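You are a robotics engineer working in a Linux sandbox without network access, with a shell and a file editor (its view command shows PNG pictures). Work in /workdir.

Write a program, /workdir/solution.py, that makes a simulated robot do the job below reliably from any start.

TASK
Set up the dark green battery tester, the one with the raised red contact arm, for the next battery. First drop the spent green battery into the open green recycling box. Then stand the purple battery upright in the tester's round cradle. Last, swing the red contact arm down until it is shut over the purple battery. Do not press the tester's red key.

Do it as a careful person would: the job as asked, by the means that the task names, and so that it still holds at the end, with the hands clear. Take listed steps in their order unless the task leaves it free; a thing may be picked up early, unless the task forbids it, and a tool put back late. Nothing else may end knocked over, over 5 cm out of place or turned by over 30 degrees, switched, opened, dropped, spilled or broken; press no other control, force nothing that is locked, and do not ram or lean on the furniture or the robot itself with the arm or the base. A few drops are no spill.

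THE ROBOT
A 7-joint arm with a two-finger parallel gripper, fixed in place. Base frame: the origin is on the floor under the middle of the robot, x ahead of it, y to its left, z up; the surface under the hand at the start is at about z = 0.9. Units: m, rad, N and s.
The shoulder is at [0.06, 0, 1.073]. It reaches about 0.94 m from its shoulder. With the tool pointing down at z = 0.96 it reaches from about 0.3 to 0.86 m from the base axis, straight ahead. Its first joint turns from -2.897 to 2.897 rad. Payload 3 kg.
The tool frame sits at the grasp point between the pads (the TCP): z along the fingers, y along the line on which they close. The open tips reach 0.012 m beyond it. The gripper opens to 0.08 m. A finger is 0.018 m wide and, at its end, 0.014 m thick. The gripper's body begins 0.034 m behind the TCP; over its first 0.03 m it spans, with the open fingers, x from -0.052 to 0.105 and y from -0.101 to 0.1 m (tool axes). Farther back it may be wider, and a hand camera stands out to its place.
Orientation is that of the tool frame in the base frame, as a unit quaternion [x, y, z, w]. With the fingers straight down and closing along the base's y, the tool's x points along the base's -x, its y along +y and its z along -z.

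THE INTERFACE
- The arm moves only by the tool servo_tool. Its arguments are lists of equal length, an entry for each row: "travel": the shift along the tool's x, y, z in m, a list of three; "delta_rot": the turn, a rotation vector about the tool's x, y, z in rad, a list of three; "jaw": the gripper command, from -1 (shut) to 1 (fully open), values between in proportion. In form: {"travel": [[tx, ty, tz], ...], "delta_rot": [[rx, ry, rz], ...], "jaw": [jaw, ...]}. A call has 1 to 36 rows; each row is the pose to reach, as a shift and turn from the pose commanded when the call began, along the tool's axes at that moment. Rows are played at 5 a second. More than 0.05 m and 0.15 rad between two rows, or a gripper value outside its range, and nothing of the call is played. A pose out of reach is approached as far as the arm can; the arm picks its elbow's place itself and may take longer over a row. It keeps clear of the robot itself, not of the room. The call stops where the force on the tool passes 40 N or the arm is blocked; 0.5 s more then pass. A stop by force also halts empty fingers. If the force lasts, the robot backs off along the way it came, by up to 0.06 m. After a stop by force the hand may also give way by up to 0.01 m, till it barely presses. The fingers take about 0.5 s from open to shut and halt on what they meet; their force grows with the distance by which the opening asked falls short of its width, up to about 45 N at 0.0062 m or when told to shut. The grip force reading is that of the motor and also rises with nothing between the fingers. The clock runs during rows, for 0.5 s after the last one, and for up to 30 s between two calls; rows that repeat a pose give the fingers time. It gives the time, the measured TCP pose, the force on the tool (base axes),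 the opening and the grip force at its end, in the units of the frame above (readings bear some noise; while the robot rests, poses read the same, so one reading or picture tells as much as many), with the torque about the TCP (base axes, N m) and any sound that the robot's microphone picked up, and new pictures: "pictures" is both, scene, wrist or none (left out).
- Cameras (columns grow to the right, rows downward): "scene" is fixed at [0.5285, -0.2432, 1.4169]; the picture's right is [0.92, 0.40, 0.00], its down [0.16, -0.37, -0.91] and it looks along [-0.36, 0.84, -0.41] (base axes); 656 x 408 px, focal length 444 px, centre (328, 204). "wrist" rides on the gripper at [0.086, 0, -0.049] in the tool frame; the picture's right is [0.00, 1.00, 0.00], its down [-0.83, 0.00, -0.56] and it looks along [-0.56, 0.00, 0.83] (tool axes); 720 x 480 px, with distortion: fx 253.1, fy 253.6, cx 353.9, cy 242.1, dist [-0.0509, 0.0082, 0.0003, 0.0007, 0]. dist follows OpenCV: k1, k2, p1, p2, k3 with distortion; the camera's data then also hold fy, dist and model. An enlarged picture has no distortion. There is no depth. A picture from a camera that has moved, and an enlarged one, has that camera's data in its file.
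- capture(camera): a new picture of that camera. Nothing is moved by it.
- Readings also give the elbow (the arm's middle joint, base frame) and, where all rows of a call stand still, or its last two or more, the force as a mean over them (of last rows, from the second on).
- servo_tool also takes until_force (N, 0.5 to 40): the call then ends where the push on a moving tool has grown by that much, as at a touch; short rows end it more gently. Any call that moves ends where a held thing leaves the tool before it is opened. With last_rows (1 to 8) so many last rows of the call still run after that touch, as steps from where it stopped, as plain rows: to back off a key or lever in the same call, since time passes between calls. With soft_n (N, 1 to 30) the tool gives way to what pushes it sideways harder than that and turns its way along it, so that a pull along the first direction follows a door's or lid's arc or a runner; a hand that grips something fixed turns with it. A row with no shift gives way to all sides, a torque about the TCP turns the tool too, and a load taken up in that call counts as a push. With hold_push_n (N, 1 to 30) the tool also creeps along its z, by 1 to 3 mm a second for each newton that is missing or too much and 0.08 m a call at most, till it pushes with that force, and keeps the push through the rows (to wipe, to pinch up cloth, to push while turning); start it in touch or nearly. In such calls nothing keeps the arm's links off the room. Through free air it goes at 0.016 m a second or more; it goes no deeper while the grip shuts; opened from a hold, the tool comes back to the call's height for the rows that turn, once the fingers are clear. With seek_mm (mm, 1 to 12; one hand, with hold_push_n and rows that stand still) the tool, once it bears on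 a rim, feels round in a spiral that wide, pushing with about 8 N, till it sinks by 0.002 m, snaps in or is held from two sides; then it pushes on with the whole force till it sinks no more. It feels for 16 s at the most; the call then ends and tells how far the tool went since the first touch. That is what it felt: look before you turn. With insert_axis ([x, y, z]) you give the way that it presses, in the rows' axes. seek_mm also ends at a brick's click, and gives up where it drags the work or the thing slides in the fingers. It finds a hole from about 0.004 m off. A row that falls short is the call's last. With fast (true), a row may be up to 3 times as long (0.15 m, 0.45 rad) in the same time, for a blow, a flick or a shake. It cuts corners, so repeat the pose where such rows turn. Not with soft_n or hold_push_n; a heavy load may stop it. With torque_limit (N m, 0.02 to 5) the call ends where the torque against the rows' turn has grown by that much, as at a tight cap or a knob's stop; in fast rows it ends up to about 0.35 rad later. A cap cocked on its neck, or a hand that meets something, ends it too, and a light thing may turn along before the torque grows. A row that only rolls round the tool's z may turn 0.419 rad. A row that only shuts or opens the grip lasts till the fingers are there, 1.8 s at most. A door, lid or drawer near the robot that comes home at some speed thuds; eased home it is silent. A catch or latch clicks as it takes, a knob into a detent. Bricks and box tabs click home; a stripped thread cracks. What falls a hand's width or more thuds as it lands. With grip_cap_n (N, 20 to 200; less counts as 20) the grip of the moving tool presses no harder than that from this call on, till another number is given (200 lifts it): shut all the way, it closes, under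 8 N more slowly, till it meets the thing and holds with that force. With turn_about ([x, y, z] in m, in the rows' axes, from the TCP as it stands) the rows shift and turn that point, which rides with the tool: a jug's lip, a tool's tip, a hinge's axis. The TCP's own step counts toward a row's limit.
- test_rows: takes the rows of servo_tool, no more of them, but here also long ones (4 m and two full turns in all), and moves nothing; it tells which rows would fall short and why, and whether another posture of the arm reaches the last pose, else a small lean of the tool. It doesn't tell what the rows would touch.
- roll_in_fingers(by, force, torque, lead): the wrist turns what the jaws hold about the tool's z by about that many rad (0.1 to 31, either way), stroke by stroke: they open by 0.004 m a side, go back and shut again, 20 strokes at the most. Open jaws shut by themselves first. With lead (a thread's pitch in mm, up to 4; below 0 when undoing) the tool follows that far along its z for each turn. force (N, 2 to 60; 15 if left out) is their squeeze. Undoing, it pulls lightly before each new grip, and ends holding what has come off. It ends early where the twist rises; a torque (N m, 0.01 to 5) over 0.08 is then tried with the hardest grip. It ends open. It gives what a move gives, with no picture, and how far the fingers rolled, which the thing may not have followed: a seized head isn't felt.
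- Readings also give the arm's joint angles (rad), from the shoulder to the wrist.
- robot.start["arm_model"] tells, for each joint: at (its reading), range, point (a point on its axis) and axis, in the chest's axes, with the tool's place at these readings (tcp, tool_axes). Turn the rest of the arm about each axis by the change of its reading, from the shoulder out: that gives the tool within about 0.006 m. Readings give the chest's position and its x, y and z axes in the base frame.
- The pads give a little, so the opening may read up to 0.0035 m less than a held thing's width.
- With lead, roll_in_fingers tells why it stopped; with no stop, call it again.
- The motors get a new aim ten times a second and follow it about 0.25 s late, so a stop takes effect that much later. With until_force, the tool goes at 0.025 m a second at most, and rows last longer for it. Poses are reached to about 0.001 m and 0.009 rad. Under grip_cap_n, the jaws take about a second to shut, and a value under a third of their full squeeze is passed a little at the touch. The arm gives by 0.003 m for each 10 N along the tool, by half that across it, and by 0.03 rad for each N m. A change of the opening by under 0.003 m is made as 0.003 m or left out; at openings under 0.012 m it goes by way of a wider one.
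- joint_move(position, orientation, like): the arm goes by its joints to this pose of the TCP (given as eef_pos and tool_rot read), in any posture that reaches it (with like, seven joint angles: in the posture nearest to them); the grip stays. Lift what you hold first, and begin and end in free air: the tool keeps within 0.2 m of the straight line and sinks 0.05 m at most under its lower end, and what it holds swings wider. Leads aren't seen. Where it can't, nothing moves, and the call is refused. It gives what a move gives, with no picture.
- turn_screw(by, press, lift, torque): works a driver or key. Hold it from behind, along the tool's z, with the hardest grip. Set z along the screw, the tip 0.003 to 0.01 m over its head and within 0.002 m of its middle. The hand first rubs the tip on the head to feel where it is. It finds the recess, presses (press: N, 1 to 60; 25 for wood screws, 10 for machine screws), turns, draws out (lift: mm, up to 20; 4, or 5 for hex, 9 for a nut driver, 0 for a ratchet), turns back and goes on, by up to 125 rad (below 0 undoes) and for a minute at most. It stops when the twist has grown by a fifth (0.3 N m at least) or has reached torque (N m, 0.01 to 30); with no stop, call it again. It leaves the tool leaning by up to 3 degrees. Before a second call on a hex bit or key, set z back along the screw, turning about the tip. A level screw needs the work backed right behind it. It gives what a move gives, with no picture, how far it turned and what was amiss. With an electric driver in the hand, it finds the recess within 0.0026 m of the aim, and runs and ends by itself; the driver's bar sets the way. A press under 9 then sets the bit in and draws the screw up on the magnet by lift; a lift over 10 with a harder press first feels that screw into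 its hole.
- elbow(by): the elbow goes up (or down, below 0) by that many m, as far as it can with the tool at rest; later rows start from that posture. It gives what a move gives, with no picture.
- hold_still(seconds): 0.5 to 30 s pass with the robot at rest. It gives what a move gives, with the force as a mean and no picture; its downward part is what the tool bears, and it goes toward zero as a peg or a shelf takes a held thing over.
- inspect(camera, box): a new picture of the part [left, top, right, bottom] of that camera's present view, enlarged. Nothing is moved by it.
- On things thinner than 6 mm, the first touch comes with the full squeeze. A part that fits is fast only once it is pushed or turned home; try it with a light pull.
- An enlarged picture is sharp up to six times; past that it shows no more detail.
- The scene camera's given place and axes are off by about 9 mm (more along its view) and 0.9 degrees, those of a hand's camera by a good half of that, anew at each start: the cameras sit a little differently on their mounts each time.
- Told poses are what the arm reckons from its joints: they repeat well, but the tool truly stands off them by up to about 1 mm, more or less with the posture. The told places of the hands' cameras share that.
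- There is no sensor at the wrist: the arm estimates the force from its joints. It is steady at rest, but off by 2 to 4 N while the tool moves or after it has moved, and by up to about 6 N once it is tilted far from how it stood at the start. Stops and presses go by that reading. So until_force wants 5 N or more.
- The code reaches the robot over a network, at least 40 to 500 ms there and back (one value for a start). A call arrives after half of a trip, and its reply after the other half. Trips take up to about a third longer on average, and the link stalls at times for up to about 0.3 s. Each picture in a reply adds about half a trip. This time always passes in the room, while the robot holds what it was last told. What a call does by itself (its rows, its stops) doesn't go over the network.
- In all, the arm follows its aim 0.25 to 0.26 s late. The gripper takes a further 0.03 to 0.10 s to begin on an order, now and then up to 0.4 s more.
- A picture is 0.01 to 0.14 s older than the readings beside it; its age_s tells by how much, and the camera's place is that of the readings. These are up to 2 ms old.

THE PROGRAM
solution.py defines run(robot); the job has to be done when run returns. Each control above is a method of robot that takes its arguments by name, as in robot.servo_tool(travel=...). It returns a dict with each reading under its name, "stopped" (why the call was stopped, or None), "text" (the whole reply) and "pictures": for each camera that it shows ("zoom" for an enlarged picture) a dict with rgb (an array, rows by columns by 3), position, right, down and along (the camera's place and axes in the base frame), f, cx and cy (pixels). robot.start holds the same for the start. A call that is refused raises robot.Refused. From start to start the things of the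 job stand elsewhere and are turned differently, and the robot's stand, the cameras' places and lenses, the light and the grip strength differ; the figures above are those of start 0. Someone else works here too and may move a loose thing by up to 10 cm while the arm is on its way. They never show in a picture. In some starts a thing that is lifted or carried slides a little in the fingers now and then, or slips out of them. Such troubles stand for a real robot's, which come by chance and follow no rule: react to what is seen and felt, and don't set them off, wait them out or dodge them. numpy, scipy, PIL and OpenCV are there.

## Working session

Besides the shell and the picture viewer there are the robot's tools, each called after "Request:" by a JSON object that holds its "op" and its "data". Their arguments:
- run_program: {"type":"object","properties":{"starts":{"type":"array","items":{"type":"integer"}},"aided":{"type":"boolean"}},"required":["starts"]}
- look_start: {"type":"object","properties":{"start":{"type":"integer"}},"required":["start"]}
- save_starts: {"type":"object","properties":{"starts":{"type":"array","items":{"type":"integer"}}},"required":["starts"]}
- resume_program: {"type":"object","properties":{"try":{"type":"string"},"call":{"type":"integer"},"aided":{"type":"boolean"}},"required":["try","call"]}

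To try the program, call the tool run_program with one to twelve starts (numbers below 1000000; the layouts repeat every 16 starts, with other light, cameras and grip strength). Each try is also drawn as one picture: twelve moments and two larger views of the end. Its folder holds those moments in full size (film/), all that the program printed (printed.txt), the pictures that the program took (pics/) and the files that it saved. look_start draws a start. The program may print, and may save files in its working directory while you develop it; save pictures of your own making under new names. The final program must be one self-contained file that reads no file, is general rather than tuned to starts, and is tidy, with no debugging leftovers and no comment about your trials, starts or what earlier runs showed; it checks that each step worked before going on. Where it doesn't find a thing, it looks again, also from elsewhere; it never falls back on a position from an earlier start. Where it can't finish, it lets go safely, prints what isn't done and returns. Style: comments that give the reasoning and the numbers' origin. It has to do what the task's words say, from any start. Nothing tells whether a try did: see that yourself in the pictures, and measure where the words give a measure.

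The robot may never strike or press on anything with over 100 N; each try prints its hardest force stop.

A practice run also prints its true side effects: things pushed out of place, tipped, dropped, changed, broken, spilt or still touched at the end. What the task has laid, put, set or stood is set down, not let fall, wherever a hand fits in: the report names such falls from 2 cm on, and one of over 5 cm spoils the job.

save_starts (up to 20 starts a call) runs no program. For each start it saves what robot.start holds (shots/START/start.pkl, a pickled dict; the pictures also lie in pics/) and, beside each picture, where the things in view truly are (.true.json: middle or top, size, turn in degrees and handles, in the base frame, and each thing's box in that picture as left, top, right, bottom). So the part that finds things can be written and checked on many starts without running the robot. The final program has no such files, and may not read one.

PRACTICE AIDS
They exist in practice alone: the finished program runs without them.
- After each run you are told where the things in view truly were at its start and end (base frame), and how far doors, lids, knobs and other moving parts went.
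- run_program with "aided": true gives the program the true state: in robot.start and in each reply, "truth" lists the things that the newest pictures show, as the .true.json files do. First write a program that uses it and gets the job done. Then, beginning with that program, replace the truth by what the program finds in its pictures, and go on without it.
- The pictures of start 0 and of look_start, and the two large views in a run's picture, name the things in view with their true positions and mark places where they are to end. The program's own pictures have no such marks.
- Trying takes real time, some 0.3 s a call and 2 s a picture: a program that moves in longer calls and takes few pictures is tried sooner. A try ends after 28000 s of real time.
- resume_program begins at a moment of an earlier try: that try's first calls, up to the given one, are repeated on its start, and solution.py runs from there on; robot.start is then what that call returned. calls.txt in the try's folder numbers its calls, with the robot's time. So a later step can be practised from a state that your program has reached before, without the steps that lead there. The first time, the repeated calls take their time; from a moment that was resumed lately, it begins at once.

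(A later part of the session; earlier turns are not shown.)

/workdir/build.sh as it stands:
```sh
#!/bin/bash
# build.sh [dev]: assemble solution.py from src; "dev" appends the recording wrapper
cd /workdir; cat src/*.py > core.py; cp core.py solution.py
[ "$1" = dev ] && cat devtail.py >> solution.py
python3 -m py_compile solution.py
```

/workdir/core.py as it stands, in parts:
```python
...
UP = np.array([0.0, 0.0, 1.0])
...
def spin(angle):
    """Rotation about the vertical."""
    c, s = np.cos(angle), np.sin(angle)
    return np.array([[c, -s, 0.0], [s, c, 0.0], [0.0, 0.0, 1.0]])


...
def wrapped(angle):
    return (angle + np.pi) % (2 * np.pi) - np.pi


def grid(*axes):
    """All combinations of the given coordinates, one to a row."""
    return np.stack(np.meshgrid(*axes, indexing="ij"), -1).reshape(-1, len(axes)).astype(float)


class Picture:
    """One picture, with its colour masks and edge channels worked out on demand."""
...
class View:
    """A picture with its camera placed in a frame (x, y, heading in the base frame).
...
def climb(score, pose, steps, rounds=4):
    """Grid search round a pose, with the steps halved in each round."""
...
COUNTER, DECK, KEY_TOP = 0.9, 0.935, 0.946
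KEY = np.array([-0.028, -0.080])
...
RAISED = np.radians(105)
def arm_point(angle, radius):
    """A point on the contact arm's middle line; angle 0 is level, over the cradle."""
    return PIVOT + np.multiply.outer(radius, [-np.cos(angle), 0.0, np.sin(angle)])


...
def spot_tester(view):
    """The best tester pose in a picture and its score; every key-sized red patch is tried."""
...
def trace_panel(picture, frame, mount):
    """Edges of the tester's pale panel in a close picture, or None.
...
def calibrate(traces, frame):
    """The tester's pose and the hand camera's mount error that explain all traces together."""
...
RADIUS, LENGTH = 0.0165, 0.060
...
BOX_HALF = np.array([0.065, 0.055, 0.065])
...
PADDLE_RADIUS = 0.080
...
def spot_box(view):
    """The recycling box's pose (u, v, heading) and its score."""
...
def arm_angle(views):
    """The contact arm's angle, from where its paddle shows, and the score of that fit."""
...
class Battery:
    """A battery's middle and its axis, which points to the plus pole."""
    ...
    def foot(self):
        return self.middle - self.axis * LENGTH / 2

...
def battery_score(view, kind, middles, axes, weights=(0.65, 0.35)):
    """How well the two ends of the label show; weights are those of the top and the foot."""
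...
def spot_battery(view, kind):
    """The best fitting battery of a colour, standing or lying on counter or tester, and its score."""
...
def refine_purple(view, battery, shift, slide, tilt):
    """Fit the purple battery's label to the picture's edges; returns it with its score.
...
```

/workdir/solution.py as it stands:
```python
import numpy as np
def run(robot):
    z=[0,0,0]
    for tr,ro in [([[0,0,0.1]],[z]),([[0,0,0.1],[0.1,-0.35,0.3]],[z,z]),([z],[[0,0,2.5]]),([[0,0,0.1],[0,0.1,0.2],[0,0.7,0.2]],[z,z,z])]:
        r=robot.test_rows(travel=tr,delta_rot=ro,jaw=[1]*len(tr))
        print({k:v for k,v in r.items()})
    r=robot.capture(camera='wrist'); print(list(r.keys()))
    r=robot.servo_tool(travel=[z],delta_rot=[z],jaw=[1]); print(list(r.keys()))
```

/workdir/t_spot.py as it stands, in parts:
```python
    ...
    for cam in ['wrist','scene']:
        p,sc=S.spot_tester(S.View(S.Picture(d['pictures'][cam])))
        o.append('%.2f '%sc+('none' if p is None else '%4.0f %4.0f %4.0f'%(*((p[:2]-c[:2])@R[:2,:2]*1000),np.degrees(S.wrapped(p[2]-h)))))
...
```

View /workdir/start0/pics/000_scene.png

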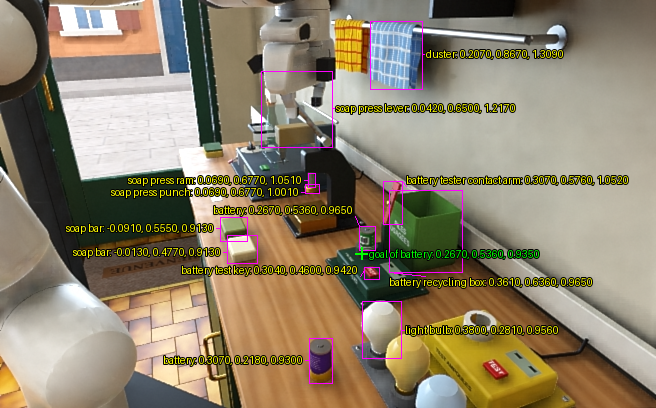

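View /workdir/start0/pics/000_wrist.png

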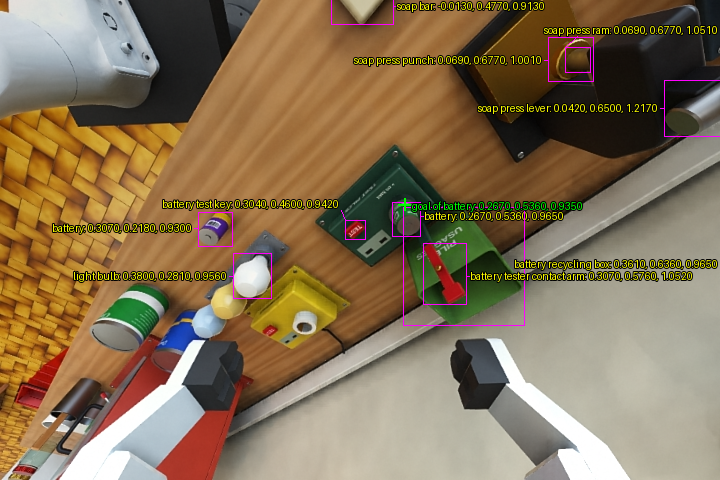

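```bash
cd /workdir && cat > src/40_hand.py <<'E'


# ---------------------------------------------------------------- moving the hand

FULLY_OPEN = 0.08


class Stuck(Exception):
    """A step can't be finished; the message says why."""


def tool_axes(poses):
    """The tool's axes (as columns) at poses (u, v, z, heading, lean).

    The fingers point down and lean towards the heading; the camera trails behind them.
    """
    heading, lean = poses[..., 3], poses[..., 4, None]
    forward = np.stack([np.cos(heading), np.sin(heading), 0 * heading], -1)
    left, along = np.cross(UP, forward), forward * np.sin(lean) - UP * np.cos(lean)
    return np.stack([np.cross(left, along), left, along], -1)


def backed(pose, distance):
    """The pose drawn back along the fingers."""
    return np.r_[pose[:3] - distance * tool_axes(pose)[:, 2], pose[3:]]


def raised(pose, rise):
    return pose + np.r_[0, 0, rise, 0, 0]


def path(poses, step, turn):
    """Poses at most step (m) and turn (rad) apart, from the first one (left out) through the others."""
    rows = []
    for a, b in zip(poses, poses[1:]):
        count = max(np.linalg.norm(b[:3] - a[:3]) / step, np.linalg.norm(b[3:] - a[3:]) / turn, 1)
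        rows.extend(np.linspace(a, b, int(np.ceil(count)) + 1)[1:])
    return np.array(rows)


class Hand:
    """The tool and its camera, in the bench frame."""

    def __init__(self, robot):
        self.robot, self.state = robot, robot.start
        self.frame, self.mount = np.zeros(3), np.zeros(6)
        self.aim, self.opening = self.reading(), FULLY_OPEN

    def reading(self):
        return np.array(self.state["eef_pos"]), Rotation.from_quat(self.state["tool_rot"])

    def to_bench(self, point):
        return spin(-self.frame[2]) @ (point - np.r_[self.frame[:2], 0])

    @property
    def base(self):
        return self.to_bench(np.zeros(3))

    def unwound(self, point, heading):
        """The heading, by whole turns, nearest to the middle of the last joint's range.

        That middle lies 0.79 rad to the left of the direction from the base to the point.
        Straight moves between such headings never run across the joint's stop.
        """
        away = point - self.base
        middle = np.arctan2(away[1], away[0]) + 0.79
        return middle + wrapped(heading - middle)

    @property
    def pose(self):
        place, turn = self.reading()
        place, axes = self.to_bench(place), spin(-self.frame[2]) @ turn.as_matrix()
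        heading = self.unwound(place, np.arctan2(-axes[0, 1], axes[1, 1]))
        return np.r_[place, heading, np.arctan2(-axes[2, 0], -axes[2, 2])]

    def grips(self, width):
        """Whether something this wide is squeezed; the pads make it read up to 3.5 mm less."""
        return abs(self.state["width"] + 0.001 - width) < 0.004 and self.state["grip_force"] > 8

    def rows(self, poses):
        """The poses as servo_tool wants them: relative to the pose last commanded."""
        place, turn = self.aim
        places = poses[:, :3] @ spin(self.frame[2]).T + np.r_[self.frame[:2], 0]
        turns = Rotation.from_matrix(spin(self.frame[2]) @ tool_axes(poses))
        return dict(travel=turn.inv().apply(places - place).tolist(),
                    delta_rot=(turn.inv() * turns).as_rotvec().tolist(),
                    jaw=[2 * self.opening / FULLY_OPEN - 1] * len(poses))

    def reaches(self, *poses):
        rows = path([self.pose, *poses], 0.15, 0.5)
        return len(rows) <= 36 and "would fall short" not in self.robot.test_rows(**self.rows(rows))["text"]

    def play(self, rows, **options):
        """One servo_tool call; returns whether it ran to its end."""
        self.state = self.robot.servo_tool(**rows, **options)
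        place, turn = self.aim
        place, turn = place + turn.apply(rows["travel"][-1]), turn * Rotation.from_rotvec(rows["delta_rot"][-1])
        at, turned = self.reading()
        arrived = not self.state["stopped"] and np.linalg.norm(at - place) < 0.01
        # A stop moves the commanded pose to about where the tool is. Otherwise it is known, and
        # only pulled a little towards the reading so that no error can build up.
        pull = 0.3 if arrived else 1.0
        self.aim = (place + pull * (at - place),
                    turn * Rotation.from_rotvec(pull * (turn.inv() * turned).as_rotvec()))
        return arrived

    def move(self, *poses, step=0.035, **options):
        """Go straight through the poses; returns whether the tool arrived."""
        rows = path([self.pose, *poses], step, 0.11)
        return all(self.play(self.rows(rows[k:k + 36]), **options) for k in range(0, len(rows), 36))

    def set_jaws(self, opening, **options):
        self.opening = opening
        self.play(dict(travel=[[0, 0, 0]], delta_rot=[[0, 0, 0]], jaw=[2 * opening / FULLY_OPEN - 1]), **options)

    def picture(self, camera="wrist"):
        return Picture(self.robot.capture(camera=camera)["pictures"][camera])

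    def look(self):
        return View(self.picture(), self.frame, self.mount)
E
cat > src/50_room.py <<'E'


# ---------------------------------------------------------------- keeping clear of the room

# Keep-out blocks in the bench frame: u from/to, v from/to, z from/to and a radius grown round them.
FIXTURES = np.array([
    [-0.340, 0.300, -2.000, 2.000, 0.000, 0.900, 0.000],    # counter
    [0.245, 0.500, -2.000, 2.000, 0.000, 2.000, 0.000],     # wall
    [-0.078, 0.078, -0.135, 0.055, 0.000, 0.904, 0.000],    # tester: foot plate
    [-0.058, 0.058, -0.118, 0.038, 0.000, 0.935, 0.000],    # ... case
    [-0.040, -0.016, -0.098, -0.062, 0.000, 0.946, 0.006],  # ... red key, with a berth
    [-0.020, 0.020, -0.020, 0.020, 0.000, 0.948, 0.005],    # ... cradle
    [0.035, 0.053, -0.012, 0.012, 0.000, 1.010, 0.000],     # ... post
    [0.043, 0.062, -0.007, 0.007, 1.000, 1.060, 0.000],     # ... raised arm
    [0.055, 0.072, -0.012, 0.012, 1.060, 1.097, 0.000],     # ... and its paddle
    [-0.100, -0.100, -0.420, -0.260, 0.930, 0.979, 0.030],  # light bulbs
    [-0.130, -0.070, -0.470, -0.210, 0.000, 0.925, 0.000],  # their rack
    [-0.040, 0.110, -0.440, -0.240, 0.000, 0.975, 0.000],   # yellow tester
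    [-0.266, -0.054, -0.606, -0.514, 0.000, 1.012, 0.000],  # tins
    [-0.270, -0.210, 0.030, 0.350, 0.000, 0.926, 0.000],    # soap bars
    [-0.120, 0.070, 0.180, 0.300, 0.000, 1.140, 0.000],     # soap press
    *[[u, u, 0.24, 0.24, z, z, 0.020] for u, z in np.linspace([-0.005, 1.122], [-0.145, 1.305], 10)],  # its lever
    [0.178, 0.250, -0.220, 0.750, 1.355, 1.380, 0.000],     # rail
    [0.160, 0.250, 0.160, 0.750, 1.230, 1.390, 0.000],      # dusters
    [0.035, 0.250, -2.000, 2.000, 1.470, 2.000, 0.000],     # shelf
    [0.055, 0.250, -0.150, -0.100, 1.395, 1.500, 0.000],    # its bracket
    [-0.200, 0.250, 0.400, 2.000, 0.000, 1.200, 0.000],     # machine on the left
    [-0.200, 0.250, -2.000, -0.680, 0.000, 1.400, 0.000],   # cabinet on the right
])

# The hand as balls (x, y, z, radius in the tool frame), from the robot's data sheet.
HAND = np.vstack([
    grid([-0.052, -0.03, -0.008, 0.014, 0.035], np.linspace(-0.101, 0.101, 11), [-0.034], [0]),  # body: face
    grid([-0.052, 0.035], np.linspace(-0.101, 0.101, 9), [-0.064, -0.10], [0]),                  # ... sides
    grid([-0.008], [-0.101, 0.101], [-0.064, -0.10], [0]),
    grid([0.06, 0.085, 0.105], [-0.025, 0, 0.025], [-0.034, -0.085], [0]),                       # camera
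    grid([0], [0], [-0.12, -0.17, -0.22], [0.052]),                                              # wrist
])
BERTH = 0.03


def block_distance(points, middles, halves):
    """Signed distances from points to blocks that lie along the axes; one block to a column."""
    gaps = np.abs(points[..., None, :] - middles) - halves
    return np.linalg.norm(np.maximum(gaps, 0), axis=-1) + np.minimum(gaps.max(-1), 0)


def finger_balls(opening):
    """The fingers thicken from 14 mm at the tips to about 26 mm at the body."""
    one = np.array([[0, opening / 2 + 0.007, 0.003, 0.009], [0, opening / 2 + 0.009, -0.010, 0.011],
                    [0, opening / 2 + 0.013, -0.024, 0.014]])
    return np.vstack([one, one * [1, -1, 1, 1]])


def battery_balls(battery):
    """Three balls that cover a battery to within 5 mm of its rims."""
    return np.array([[*(battery.middle + k * battery.axis), RADIUS + 0.001] for k in (-0.015, 0, 0.015)])


class Room:
    """The fixtures, and the loose things where they were last seen."""

    def __init__(self):
        self.box, self.batteries = None, {}

    def clearance(self, poses, opening, held=None, ignored=None):
        """The least distance (m) between the room and the hand with its load, for each pose."""
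        poses = np.atleast_2d(poses)
        balls = np.vstack([HAND, finger_balls(opening)] + ([battery_balls(held)] if held else []))
        points = poses[:, None, :3] + np.einsum("nij,mj->nmi", tool_axes(poses), balls[:, :3])
        blocks = np.vstack([FIXTURES] + [battery_balls(battery)[:, [0, 0, 1, 1, 2, 2, 3]]
                                         for kind, battery in self.batteries.items() if kind != ignored])
        lows, highs = blocks[:, 0:6:2], blocks[:, 1:6:2]
        # Blocks far from all the points are left out, for speed.
        near = np.all((lows < points.max((0, 1)) + 0.13) & (highs > points.min((0, 1)) - 0.13), 1)
        gaps = block_distance(points, (lows + highs)[near] / 2, (highs - lows)[near] / 2) - blocks[near, 6]
        gaps = gaps.min(-1, initial=1.0)
        if self.box is not None:
            local = (points - np.r_[self.box[:2], COUNTER + BOX_HALF[2]]) @ spin(self.box[2])
            gaps = np.minimum(gaps, block_distance(local, np.zeros(3), BOX_HALF)[..., 0])
        return (gaps - balls[:, 3]).min(1)

    def routes(self, start, goal, opening, held):
        """Ways from start to goal, best first: short, well clear, and with no load over the key."""
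        ways = [[goal]]
        for height in (0.97, 1.02, 1.08, 1.15, 1.22, 1.37):
            up, over = raised(start, max(0, height - start[2])), raised(goal, max(0, height - goal[2]))
            ways.append([up, over, goal])
            # The counter in front of the tester is free, so detours lead over it.
            for u, v in ((-0.14, 0.0), (-0.22, -0.08)):
                ways.append([up, np.r_[u, v, height, (start[3:] + goal[3:]) / 2], over, goal])
        # An end that is closer to something than 5 mm must not rule out every way.
        least = min(0.005, self.clearance([start, goal], opening, held).min() - 0.004)
        rated = []
        for way in ways:
            poses = path([start, *way], 0.02, 0.15)
            gaps = self.clearance(poses, opening, held)
            cost = 0.02 * len(poses) + 0.3 * np.sum(np.maximum(1 - gaps / BERTH, 0) ** 2)
            if held:
                cost += 0.3 * np.sum(np.linalg.norm(poses[:, :2] - KEY, axis=1) < 0.055)
            if gaps.min() > least:
                rated.append((cost, way))
        return [way for _, way in sorted(rated, key=lambda r: r[0])]
E
cat > src/60_job.py <<'E'


# ---------------------------------------------------------------- the job

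LEAN = 0.35
GRASP_OPENING = 0.062
STANDOFF = 0.055
TOUCH = 8
SEATED = Battery([0, 0, DECK + LENGTH / 2])
SURVEY = np.array([[-0.15, -0.08, 1.22, 0.0, 0.0], [-0.05, -0.09, 1.13, 0.7, 0.0], [-0.05, 0.0, 1.13, -0.7, 0.0],
                   [-0.07, -0.03, 1.08, 0.0, LEAN], [-0.019, 0.0, 1.027, 0.0, LEAN]])
LOOKOUTS = np.array([[-0.20, -0.12, 1.15, -0.3, 0.0], [-0.22, -0.36, 1.15, 0.3, 0.0], [-0.24, 0.06, 1.15, 0.0, 0.0],
                     [0.06, -0.20, 1.16, -1.3, 0.0], [0.04, -0.18, 1.17, 1.5, 0.0]])


class Job:
    def __init__(self, robot):
        self.robot, self.hand, self.room = robot, Hand(robot), Room()
        self.held = None

    # ---- getting about

    def travel(self, goal):
        """Go to a pose by a clear way; returns False if there is none or the load is lost."""
        hand = self.hand
        goal = np.r_[goal[:3], hand.unwound(goal[:3], goal[3]), goal[4]]
        ways = self.room.routes(hand.pose, goal, hand.state["width"], self.held)
        way = next((way for way in ways[:6] if hand.reaches(*way)), None)
        return way is not None and hand.move(*way) and (self.held is None or hand.grips(2 * RADIUS))

    def look(self):
        view = self.hand.look()
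        box, score = spot_box(view)
        if score > 0.6:
            self.room.box = box
        return view

    def best_pose(self, poses, penalties, approach, **load):
        """The clearest of the poses that can be reached from their approach poses, or None."""
        poses = np.array([np.r_[p[:3], self.hand.unwound(p[:3], p[3]), p[4]] for p in poses])
        before = np.array([approach(pose) for pose in poses])
        gaps = np.min([self.room.clearance(p, GRASP_OPENING, **load) for p in (poses, before)], 0)
        order = [k for k in np.argsort(penalties - np.minimum(gaps, 0.02)) if gaps[k] > 0.002]
        return next((poses[k] for k in order[:25] if self.hand.reaches(before[k], poses[k])), None)

    # ---- step 0

    def find_tester(self):
        hand = self.hand
        frame, score = spot_tester(View(Picture(self.robot.start["pictures"]["wrist"])))
        if score < 0.7:
            frame, score = spot_tester(View(hand.picture("scene")))
        if score < 0.7:
            raise Stuck("the tester is not to be seen")
        hand.frame = frame
        traces = []
        for pose in SURVEY:
            if not self.travel(pose):
                continue
            view = self.look()
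            trace = trace_panel(view.picture, hand.frame, hand.mount)
            if trace:
                traces.append(trace)
                hand.frame, hand.mount, error = calibrate(traces, hand.frame)
        if len(traces) < 3 or error > 0.5:
            raise Stuck("the tester could not be measured")

    # ---- batteries

    def sight(self, kind):
        view = self.look()
        if battery_score(view, kind, SEATED.middle[None], SEATED.axis[None], (1, 0))[0] > 0.6:
            battery = SEATED
        else:
            battery, score = spot_battery(view, kind)
            if score < 0.5:
                return None
        self.room.batteries[kind] = battery
        return battery

    def find(self, kind):
        battery = self.sight(kind)
        for pose in LOOKOUTS:
            if battery is None and self.travel(pose):
                battery = self.sight(kind)
        return battery

    def plan_grasp(self, kind, battery):
        options = grid(np.radians(np.arange(-180, 180, 15)), [LEAN, 0.52, 0.15], [0.020, 0.013])
        poses = [np.r_[battery.middle + (LENGTH / 2 - depth) * UP, heading, lean] for heading, lean, depth in options]
        penalties = 0.002 * np.abs(options[:, 0]) + 0.02 * np.abs(options[:, 1] - LEAN) + 0.5 * (0.02 - options[:, 2])
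        return self.best_pose(poses, penalties, lambda pose: backed(pose, STANDOFF), ignored=kind)

    def pick(self, kind, battery):
        hand = self.hand
        hand.set_jaws(GRASP_OPENING)
        for _ in range(6):
            grasp = self.plan_grasp(kind, battery)
            if grasp is None or not self.travel(backed(grasp, STANDOFF)):
                return False
            expected, battery = battery, self.sight(kind)
            if battery is None:
                return False
            if battery.near(expected, 0.002):
                break
        else:
            return False
        if not hand.move(grasp, step=0.01, until_force=TOUCH + 2):
            hand.move(backed(hand.pose, STANDOFF))
            return False
        hand.set_jaws(0.0, grip_cap_n=200)
        if hand.grips(2 * RADIUS):
            pose = hand.pose
            axes = tool_axes(pose)
            self.held = Battery((battery.middle - pose[:3]) @ axes * [1, 0, 1], battery.axis @ axes * [1, 0, 1])
            del self.room.batteries[kind]
            if hand.move(raised(grasp, 0.035), step=0.01) and hand.grips(2 * RADIUS):
                return True
        return False

    def recover(self):
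        hand = self.hand
        if self.held and hand.grips(2 * RADIUS):
            raise Stuck("no way")
        self.held = None
        hand.set_jaws(GRASP_OPENING)
        hand.move(backed(hand.pose, 0.04))

    def over(self, point, heading, lean):
        """The pose that brings the held battery's middle to a point."""
        pose = np.r_[0, 0, 0, heading, lean]
        return np.r_[point - tool_axes(pose) @ self.held.middle, heading, lean]

    # ---- step 1

    def drop_into_box(self):
        hand, room = self.hand, self.room
        for _ in range(5):
            box = room.box
            options = grid([1.03, 1.045, 1.06, 1.075, 1.09, 1.105], [0, -0.4, 0.4], [0.2, 0.0, LEAN])
            poses = [self.over(np.r_[box[0] - 0.005, box[1], z], heading, lean) for z, heading, lean in options]
            penalties = 0.1 * options[:, 0] + 0.004 * np.abs(options[:, 1]) + 0.004 * np.abs(options[:, 2] - 0.2)

            def hover(pose):
                return raised(pose, max(0.0, 1.10 - pose[2]))

            release = self.best_pose(poses, penalties, hover)
            if release is None or not self.travel(hover(release)):
                return False
            self.look()
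            if np.linalg.norm(room.box[:2] - box[:2]) < 0.01:
                break
        else:
            return False
        if not (hand.move(release, step=0.015, until_force=TOUCH + 2) and hand.grips(2 * RADIUS)):
            return False
        hand.set_jaws(GRASP_OPENING)
        self.held = None
        hand.move(hover(release))
        return True

    def peek(self):
        box = self.room.box
        options = grid(np.radians(np.arange(-90, 120, 15)), [1.07, 1.10, 1.13], [0, -0.2, -0.4], [0, -0.02, -0.04])
        poses = []
        for heading, z, lean, du in options:
            pose = np.r_[0, 0, 0, heading, lean]
            camera = tool_axes(pose) @ [0.086, 0, -0.049]
            poses.append(np.r_[box[0] + du - camera[0], box[1] - camera[1], z, heading, lean])
        penalties = -0.2 * options[:, 3] + 0.02 * options[:, 1] - 0.002 * options[:, 2] + 0.001 * np.abs(options[:, 0])
        pose = self.best_pose(poses, penalties, lambda pose: pose)
        if pose is not None and self.travel(pose):
            self.look()

    def discard_green(self):
        for _ in range(6):
            battery = self.find("green")
            if battery is None:
                raise Stuck("the green battery is not to be seen")
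            if self.pick("green", battery) and self.drop_into_box():
                self.look()
                self.peek()
                return
            self.recover()
        raise Stuck("the green battery could not be brought to the box")

    # ---- step 2

    def gauge_held(self):
        """Measure how the purple battery sits in the fingers now."""
        view, pose = self.look(), self.hand.pose
        axes = tool_axes(pose)

        def slid(moves):
            turns = Rotation.from_rotvec(np.outer(moves[:, 2], [0, 1, 0]))
            middles = turns.apply(self.held.middle) + moves[:, [0]] * [1, 0, 0] + moves[:, [1]] * [0, 0, 1]
            return pose[:3] + middles @ axes.T, turns.apply(self.held.axis) @ axes.T

        move, _ = climb(lambda moves: battery_score(view, "purple", *slid(moves)), np.zeros(3), [0.005, 0.005, 0.1])
        battery, score = refine_purple(view, Battery(*(x[0] for x in slid(move[None]))), 0.003, 0.003, 0.05)
        if score > 0.6:
            self.held = Battery((battery.middle - pose[:3]) @ axes, battery.axis @ axes)
        return battery

    def upright_over_cradle(self, foot, heading=0.0):
        lean = np.arctan2(-self.held.axis[0], -self.held.axis[2])
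        return self.over(np.r_[0, 0, foot + LENGTH / 2], heading, lean)

    def seat(self):
        hand = self.hand
        if not self.travel(self.upright_over_cradle(DECK + 0.04)):
            return False
        for _ in range(4):
            self.gauge_held()
            hand.move(self.upright_over_cradle(DECK + 0.026), step=0.01)
            battery = self.gauge_held()
            hand.move(self.upright_over_cradle(DECK + 0.022), self.upright_over_cradle(DECK - 0.004), step=0.004,
                      until_force=TOUCH)
            if not hand.grips(2 * RADIUS):
                return False
            battery = self.gauge_held()
            if battery.foot[2] < DECK + 0.006:
                hand.set_jaws(GRASP_OPENING)
                self.held = None
                hand.move(backed(hand.pose, STANDOFF), step=0.02)
                return True
            hand.move(raised(hand.pose, 0.015), step=0.01)
        return False

    def load_purple(self):
        for _ in range(7):
            battery = self.find("purple")
            if battery is None:
                raise Stuck("the purple battery is not to be seen")
            if battery is SEATED:
                return
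            if not (self.pick("purple", battery) and self.seat()):
                self.recover()
        raise Stuck("the purple battery could not be seated")

    # ---- step 3

    def shut_arm(self):
        hand = self.hand

        def at(angle):
            return np.r_[arm_point(angle, PADDLE_RADIUS), 0.0, 0.15]

        self.travel(SURVEY[3])
        angle, score = arm_angle([self.look()])
        hand.set_jaws(0.048)
        self.travel(backed(at(RAISED), 0.035))
        angle, score = arm_angle([self.look()])
        hand.move(at(RAISED), step=0.01, until_force=TOUCH + 2)
        hand.set_jaws(0.0, grip_cap_n=20)
        hand.set_jaws(0.0)
        hand.move(*[at(a) for a in np.radians(np.arange(100, 9, -5))])
        hand.move(*[at(a) for a in np.radians(np.arange(8, -5, -2))], until_force=TOUCH)
        hand.set_jaws(0.048)
        hand.move(raised(hand.pose, 0.04), SURVEY[3])
        angle, score = arm_angle([self.look()])


def run(robot):
    job = Job(robot)
    steps = [("find the tester", job.find_tester),
             ("drop the green battery into the box", job.discard_green),
             ("stand the purple battery in the cradle", job.load_purple),
             ("shut the contact arm", job.shut_arm)]
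    for done, (_, step) in enumerate(steps):
        try:
            step()
        except (Stuck, robot.Refused) as reason:
            print(f"Stopped: {reason}. Not done: {'; '.join(name for name, _ in steps[done:])}.")
            return
    print("Done.")
E
cat > devtail.py <<'E'


# ================= development recorder (not part of the final program)
import pickle as _pk, time as _time, traceback as _tb, sys as _sys
_L = []; _P = []; _J = [None]; _DEPTH = [0]
def _f(x):
    if isinstance(x, Battery): return 'B(%s ax %s)' % (_f(x.middle), _f(np.round(x.axis, 3)))
    if isinstance(x, np.ndarray): return '[' + ' '.join('%.4g' % round(float(v), 4) for v in x.ravel()[:10]) + ']'
    if isinstance(x, (float, np.floating)): return '%.4g' % round(float(x), 4)
    if isinstance(x, (tuple, list)): return '(' + ', '.join(_f(v) for v in x[:6]) + ')'
    if isinstance(x, (View, Picture, Job, Hand, dict)) or callable(x): return '.'
    return str(x)
def _log(*a): _L.append('  ' * _DEPTH[0] + ' '.join(x if isinstance(x, str) else _f(x) for x in a))
def _truth(T):
    h = _J[0].hand
    out = []
    for t in T or []:
        if t['name'] in ('battery', 'battery recycling box'): out.append('%s%s t%s' % (t['name'][-3:], _f(h.to_bench(np.array(t['centre']))), t.get('tilt')))
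        if t['name'] == 'battery tester contact arm': out.append('arm %s' % t['now'])
        if t['name'] == 'battery test key' and abs(t['now']) > 0.0003: out.append('KEY %s' % t['now'])
        if t['name'] == 'battery cradle': out.append('cr%s' % _f(h.to_bench(np.array(t['top']))[:2]))
    return '; '.join(out)
class _Proxy:
    def __init__(s, r): s._r = r; s.start = r.start; s.Refused = r.Refused; s.n = 0
    def __getattr__(s, name):
        def call(**kw):
            s.n += 1
            r = getattr(s._r, name)(**kw)
            h = _J[0].hand
            if name == 'test_rows':
                if 'would fall short' in r['text']: _log('#%d' % s.n, 'test', r['text'][:150])
            elif name in ('capture', 'inspect'):
                pic = list(r['pictures'].values())[0]
                _P.append(dict(pic=pic, pose=h.pose, frame=h.frame.copy(), mount=h.mount.copy(), truth=r.get('truth'), n=s.n, cam=kw['camera'],
                               held=_J[0].held and (_J[0].held.middle, _J[0].held.axis), box=_J[0].room.box, tag='#%d' % s.n))
                _log('#%d' % s.n, 'PIC', str(len(_P) - 1), kw['camera'], _truth(r.get('truth')))
            else:
                old = h.state; h.state = r; p = h.pose; h.state = old
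                heard = [l for l in r['text'].split('\n') if l.startswith('heard')]
                _log('#%d' % s.n, name[:5], 'r%d' % len(kw.get('jaw', [])), 't', r['clock'], p, 'F', np.round(spin(-h.frame[2]) @ r['wrist_force'], 1), 'w', r['width'], 'g', r['grip_force'],
                     ('STOP ' + r['stopped'][:70]) if r['stopped'] else '', ' '.join(heard))
            r.pop('truth', None)
            return r
        return call
def _wrap(owner, name, nest):
    fn = owner[name] if isinstance(owner, dict) else getattr(owner, name)
    def w(*a, **k):
        if nest: _log('>' + name, *[x for x in a if _f(x) != '.']); _DEPTH[0] += 1
        t = _time.process_time()
        try: r = fn(*a, **k)
        finally: _DEPTH[0] -= nest
        if not nest or r is not None: _log('=' + name, r, '(%.1fs)' % (_time.process_time() - t))
        return r
    if isinstance(owner, dict): owner[name] = w
    else: setattr(owner, name, w)
for _n in ('spot_tester', 'spot_box', 'spot_battery', 'arm_angle', 'refine_purple', 'calibrate', 'box_contents'):
    if _n in globals(): _wrap(globals(), _n, 0)
for _n, _v in list(vars(Job).items()):
    if callable(_v) and _n not in ('__init__', 'look', 'over', 'upright_over_cradle', 'best_pose', 'holding'): _wrap(Job, _n, 1)
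_init = Job.__init__
def _init2(s, r): _J[0] = s; _init(s, r)
Job.__init__ = _init2
_run = run
def run(robot):
    try: _run(_Proxy(robot))
    except Exception: _log(_tb.format_exc()); print(_tb.format_exc()[-600:])
    finally:
        open('log.txt', 'w').write('\n'.join(_L) + '\n'); _pk.dump(_P, open('log.pkl', 'wb'))
E
./build.sh dev && python3 - <<'E'
import core as c, numpy as np, time
r=c.Room(); r.box=np.array([.137,.004,-1.6])
print(r.clearance(c.SURVEY,0.08), r.clearance(c.LOOKOUTS,0.062))
t=time.time(); w=r.routes(np.array([-.02,.28,1.3,-.78,0]),c.SURVEY[0],0.08,None); print(time.time()-t,len(w)); print(np.round(w[0],3))
g=np.array([0,0,.975,0,.35]); print(r.clearance([g,c.backed(g,.055)],0.062))
for p in [(0,0.35),(0.3,-0.2)]:
    A=c.tool_axes(np.r_[0,0,0,p]); print(np.arctan2(-A[0,1],A[1,1]),np.arctan2(-A[2,0],-A[2,2]), np.arctan2(-(c.UP@A)[0],-(c.UP@A)[2]))
E
```

```text
[0.13541665 0.06267345 0.0702017  0.09372635 0.02994669] [ 1.97693937e-01  2.21906918e-01  8.31925477e-02  2.01532545e-04
 -1.80883501e-02]
0.14253950119018555 3
[[-0.02  0.28  1.37 -0.78  0.  ]
 [-0.22 -0.08  1.37 -0.39  0.  ]
 [-0.15 -0.08  1.37  0.    0.  ]
 [-0.15 -0.08  1.22  0.    0.  ]]
[0.00581114 0.02964354]
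-0.0 0.35 0.35
0.3 -0.19999999999999998 -0.19999999999999998
```

Request:
{"op": "run_program", "data": {"starts": [0,1,5], "aided": true}}

```text
start 0: the program ran to its end; ended at 27 s after 27 calls; force stops 0; side effects: cell is still touched; picture: runs/008_start0/film.png
truly, at the start (base frame, m): battery middle [0.267, 0.536, 0.965], turned -135.0 degrees; battery recycling box middle [0.361, 0.636, 0.965], turned -47.0 degrees; battery middle [0.307, 0.218, 0.93], turned 119.0 degrees; battery cradle top [0.267, 0.536, 0.935], turned -45.0 degrees; battery tester contact arm middle [0.307, 0.576, 1.052], turned to 105.0 degrees (shut 0.0, open 105.0); soap press lever middle [0.042, 0.65, 1.217], turned to -0.0 degrees (shut 0.0, open 55.0); soap press ram middle [0.069, 0.677, 1.051], slid to 0.0 (shut 0.0, open 0.037); battery test key middle [0.304, 0.46, 0.942], slid to -0.0 (shut 0.0, open 0.003); soap press punch middle [0.069, 0.677, 1.001], slid to -0.0 (shut 0.0, open 0.01); soap bar middle [-0.013, 0.477, 0.913], turned -45.0 degrees; light bulb middle [0.38, 0.281, 0.956], turned -135.0 degrees; duster middle [0.207, 0.867, 1.309], its own corners [[0.125, 0.938, 1.238], [0.271, 0.789, 1.242], [0.284, 0.801, 1.24], [0.139, 0.95, 1.242]], 13% lying open; soap bar middle [-0.091, 0.555, 0.913], turned -45.0 degrees
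truly, at the end (base frame, m): battery middle [0.369, 0.638, 1.138], turned -135.0 degrees; battery recycling box middle [0.361, 0.636, 0.965], turned -47.0 degrees; battery middle [0.307, 0.218, 0.93], turned 119.0 degrees; battery cradle top [0.267, 0.536, 0.935], turned -45.0 degrees; battery tester contact arm middle [0.307, 0.576, 1.052], turned to 105.0 degrees (shut 0.0, open 105.0); battery test key middle [0.304, 0.46, 0.942], slid to -0.0 (shut 0.0, open 0.003); soap press ram middle [0.069, 0.677, 1.051], slid to 0.0 (shut 0.0, open 0.037); duster middle [0.207, 0.867, 1.309], its own corners [[0.125, 0.938, 1.238], [0.271, 0.789, 1.242], [0.284, 0.801, 1.24], [0.139, 0.95, 1.242]], 13% lying open; soap press lever middle [0.042, 0.65, 1.217], turned to -0.0 degrees (shut 0.0, open 55.0); soap press punch middle [0.069, 0.677, 1.001], slid to -0.0 (shut 0.0, open 0.01); light bulb middle [0.38, 0.281, 0.956], turned -135.0 degrees; bulb test key middle [0.55, 0.274, 0.957], slid to -0.0 (shut 0.0, open 0.003)
truly, parts that move: battery tester contact arm turns from 0 (shut) to 105 (open) degrees: 105 at the start, 105 to 105 on the way, 105 at the end; soap press lever turns from 0 (shut) to 55 (open) degrees: -0 at the start, -0 to -0 on the way, -0 at the end; soap press ram slides from 0 (shut) to 37 (open) mm: 0 at the start, 0 to 0 on the way, 0 at the end; battery test key slides from 0 (shut) to 3 (open) mm: -0 at the start, -0 to -0 on the way, -0 at the end; soap press punch slides from 0 (shut) to 10 (open) mm: -0 at the start, -0 to -0 on the way, -0 at the end; bulb test key slides from 0 (shut) to 3 (open) mm: -0 at the start, -0 to -0 on the way, -0 at the end
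Stopped: no way. Not done: drop the green battery into the box; stand the purple battery in the cradle; shut the contact arm.

start 1: the program ran to its end; ended at 116 s after 96 calls; force stops 0; side effects: cell is still touched; picture: runs/008_start1/film.png
truly, at the start (base frame, m): battery middle [0.267, 0.536, 0.965], turned -135.0 degrees; battery recycling box middle [0.486, 0.536, 0.965], turned -45.0 degrees; battery middle [0.228, 0.312, 0.93], turned -177.0 degrees; battery cradle top [0.267, 0.536, 0.935], turned -45.0 degrees; battery tester contact arm middle [0.307, 0.576, 1.052], turned to 105.0 degrees (shut 0.0, open 105.0); light bulb middle [0.38, 0.281, 0.956], turned -135.0 degrees; battery test key middle [0.304, 0.46, 0.942], slid to -0.0 (shut 0.0, open 0.003); soap press lever middle [0.042, 0.65, 1.217], turned to -0.0 degrees (shut 0.0, open 55.0); light bulb middle [0.437, 0.225, 0.956], turned -135.0 degrees; bulb test key middle [0.55, 0.274, 0.957], slid to -0.0 (shut 0.0, open 0.003); light bulb middle [0.494, 0.168, 0.956], turned -135.0 degrees; soap press ram middle [0.069, 0.677, 1.051], slid to 0.0 (shut 0.0, open 0.037)
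truly, at the end (base frame, m): battery recycling box middle [0.498, 0.54, 0.965], turned -44.0 degrees; battery middle [0.237, 0.305, 0.952], turned 135.0 degrees; battery cradle top [0.267, 0.536, 0.935], turned -45.0 degrees; battery tester contact arm middle [0.307, 0.576, 1.052], turned to 105.0 degrees (shut 0.0, open 105.0); light bulb middle [0.38, 0.281, 0.956], turned -135.0 degrees; battery test key middle [0.304, 0.46, 0.942], slid to -0.0 (shut 0.0, open 0.003); light bulb middle [0.437, 0.225, 0.956], turned -135.0 degrees; light bulb middle [0.494, 0.168, 0.956], turned -135.0 degrees; bulb test key middle [0.55, 0.274, 0.957], slid to -0.0 (shut 0.0, open 0.003); soap press ram middle [0.069, 0.677, 1.051], slid to 0.0 (shut 0.0, open 0.037); paint tin middle [0.508, -0.016, 0.956], turned -45.0 degrees
truly, parts that move: battery tester contact arm turns from 0 (shut) to 105 (open) degrees: 105 at the start, 105 to 105 on the way, 105 at the end; battery test key slides from 0 (shut) to 3 (open) mm: -0 at the start, -0 to -0 on the way, -0 at the end; soap press lever turns from 0 (shut) to 55 (open) degrees: -0 at the start, -0 to -0 on the way, -0 at the end; bulb test key slides from 0 (shut) to 3 (open) mm: -0 at the start, -0 to -0 on the way, -0 at the end; soap press ram slides from 0 (shut) to 37 (open) mm: 0 at the start, 0 to 0 on the way, 0 at the end; soap press punch slides from 0 (shut) to 10 (open) mm: -0 at the start, -0 to -0 on the way, -0 at the end
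Stopped: no way. Not done: stand the purple battery in the cradle; shut the contact arm.

start 5: the program ran to its end; ended at 95 s after 93 calls; force stops 0; side effects: none; picture: runs/008_start5/film.png
truly, at the start (base frame, m): battery middle [0.618, 0.14, 0.965], turned -180.0 degrees; battery recycling box middle [0.764, 0.029, 0.965], turned 70.0 degrees; battery middle [0.373, -0.18, 0.93], turned 34.0 degrees; battery cradle top [0.618, 0.14, 0.935], turned -90.0 degrees; battery tester contact arm middle [0.674, 0.14, 1.052], turned to 105.0 degrees (shut 0.0, open 105.0); soap press lever middle [0.54, 0.38, 1.217], turned to -0.0 degrees (shut 0.0, open 55.0); soap press ram middle [0.578, 0.38, 1.051], slid to 0.0 (shut 0.0, open 0.037); soap bar middle [0.378, 0.272, 0.913], turned -90.0 degrees; soap press punch middle [0.578, 0.38, 1.001], slid to -0.0 (shut 0.0, open 0.01)
truly, at the end (base frame, m): battery recycling box middle [0.764, 0.029, 0.965], turned 70.0 degrees; battery middle [0.618, 0.14, 0.965], turned -23.0 degrees; battery cradle top [0.618, 0.14, 0.935], turned -90.0 degrees; battery tester contact arm middle [0.611, 0.14, 1.005], turned to 1.4 degrees (shut 0.0, open 105.0); battery test key middle [0.59, 0.06, 0.942], slid to -0.0 (shut 0.0, open 0.003); light bulb middle [0.518, -0.12, 0.956], turned 180.0 degrees; soap press ram middle [0.578, 0.38, 1.051], slid to 0.0 (shut 0.0, open 0.037); soap press punch middle [0.578, 0.38, 1.001], slid to -0.0 (shut 0.0, open 0.01); soap bar middle [0.378, 0.272, 0.913], turned -90.0 degrees; soap press lever middle [0.54, 0.38, 1.217], turned to -0.0 degrees (shut 0.0, open 55.0); light bulb middle [0.518, -0.2, 0.956], turned 180.0 degrees; soap bar middle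 [0.378, 0.382, 0.913], turned -90.0 degrees; bulb test key middle [0.633, -0.245, 0.957], slid to -0.0 (shut 0.0, open 0.003); light bulb middle [0.518, -0.28, 0.956], turned 180.0 degrees
truly, parts that move: battery tester contact arm turns from 0 (shut) to 105 (open) degrees: 105 at the start, 1.4 to 105 on the way, 1.4 at the end; soap press lever turns from 0 (shut) to 55 (open) degrees: -0 at the start, -0 to -0 on the way, -0 at the end; soap press ram slides from 0 (shut) to 37 (open) mm: 0 at the start, 0 to 0 on the way, 0 at the end; soap press punch slides from 0 (shut) to 10 (open) mm: -0 at the start, -0 to -0 on the way, -0 at the end; battery test key slides from 0 (shut) to 3 (open) mm: -0 at the start, -0 to -0 on the way, -0 at the end; bulb test key slides from 0 (shut) to 3 (open) mm: -0 at the start, -0 to -0 on the way, -0 at the end
Done.
```

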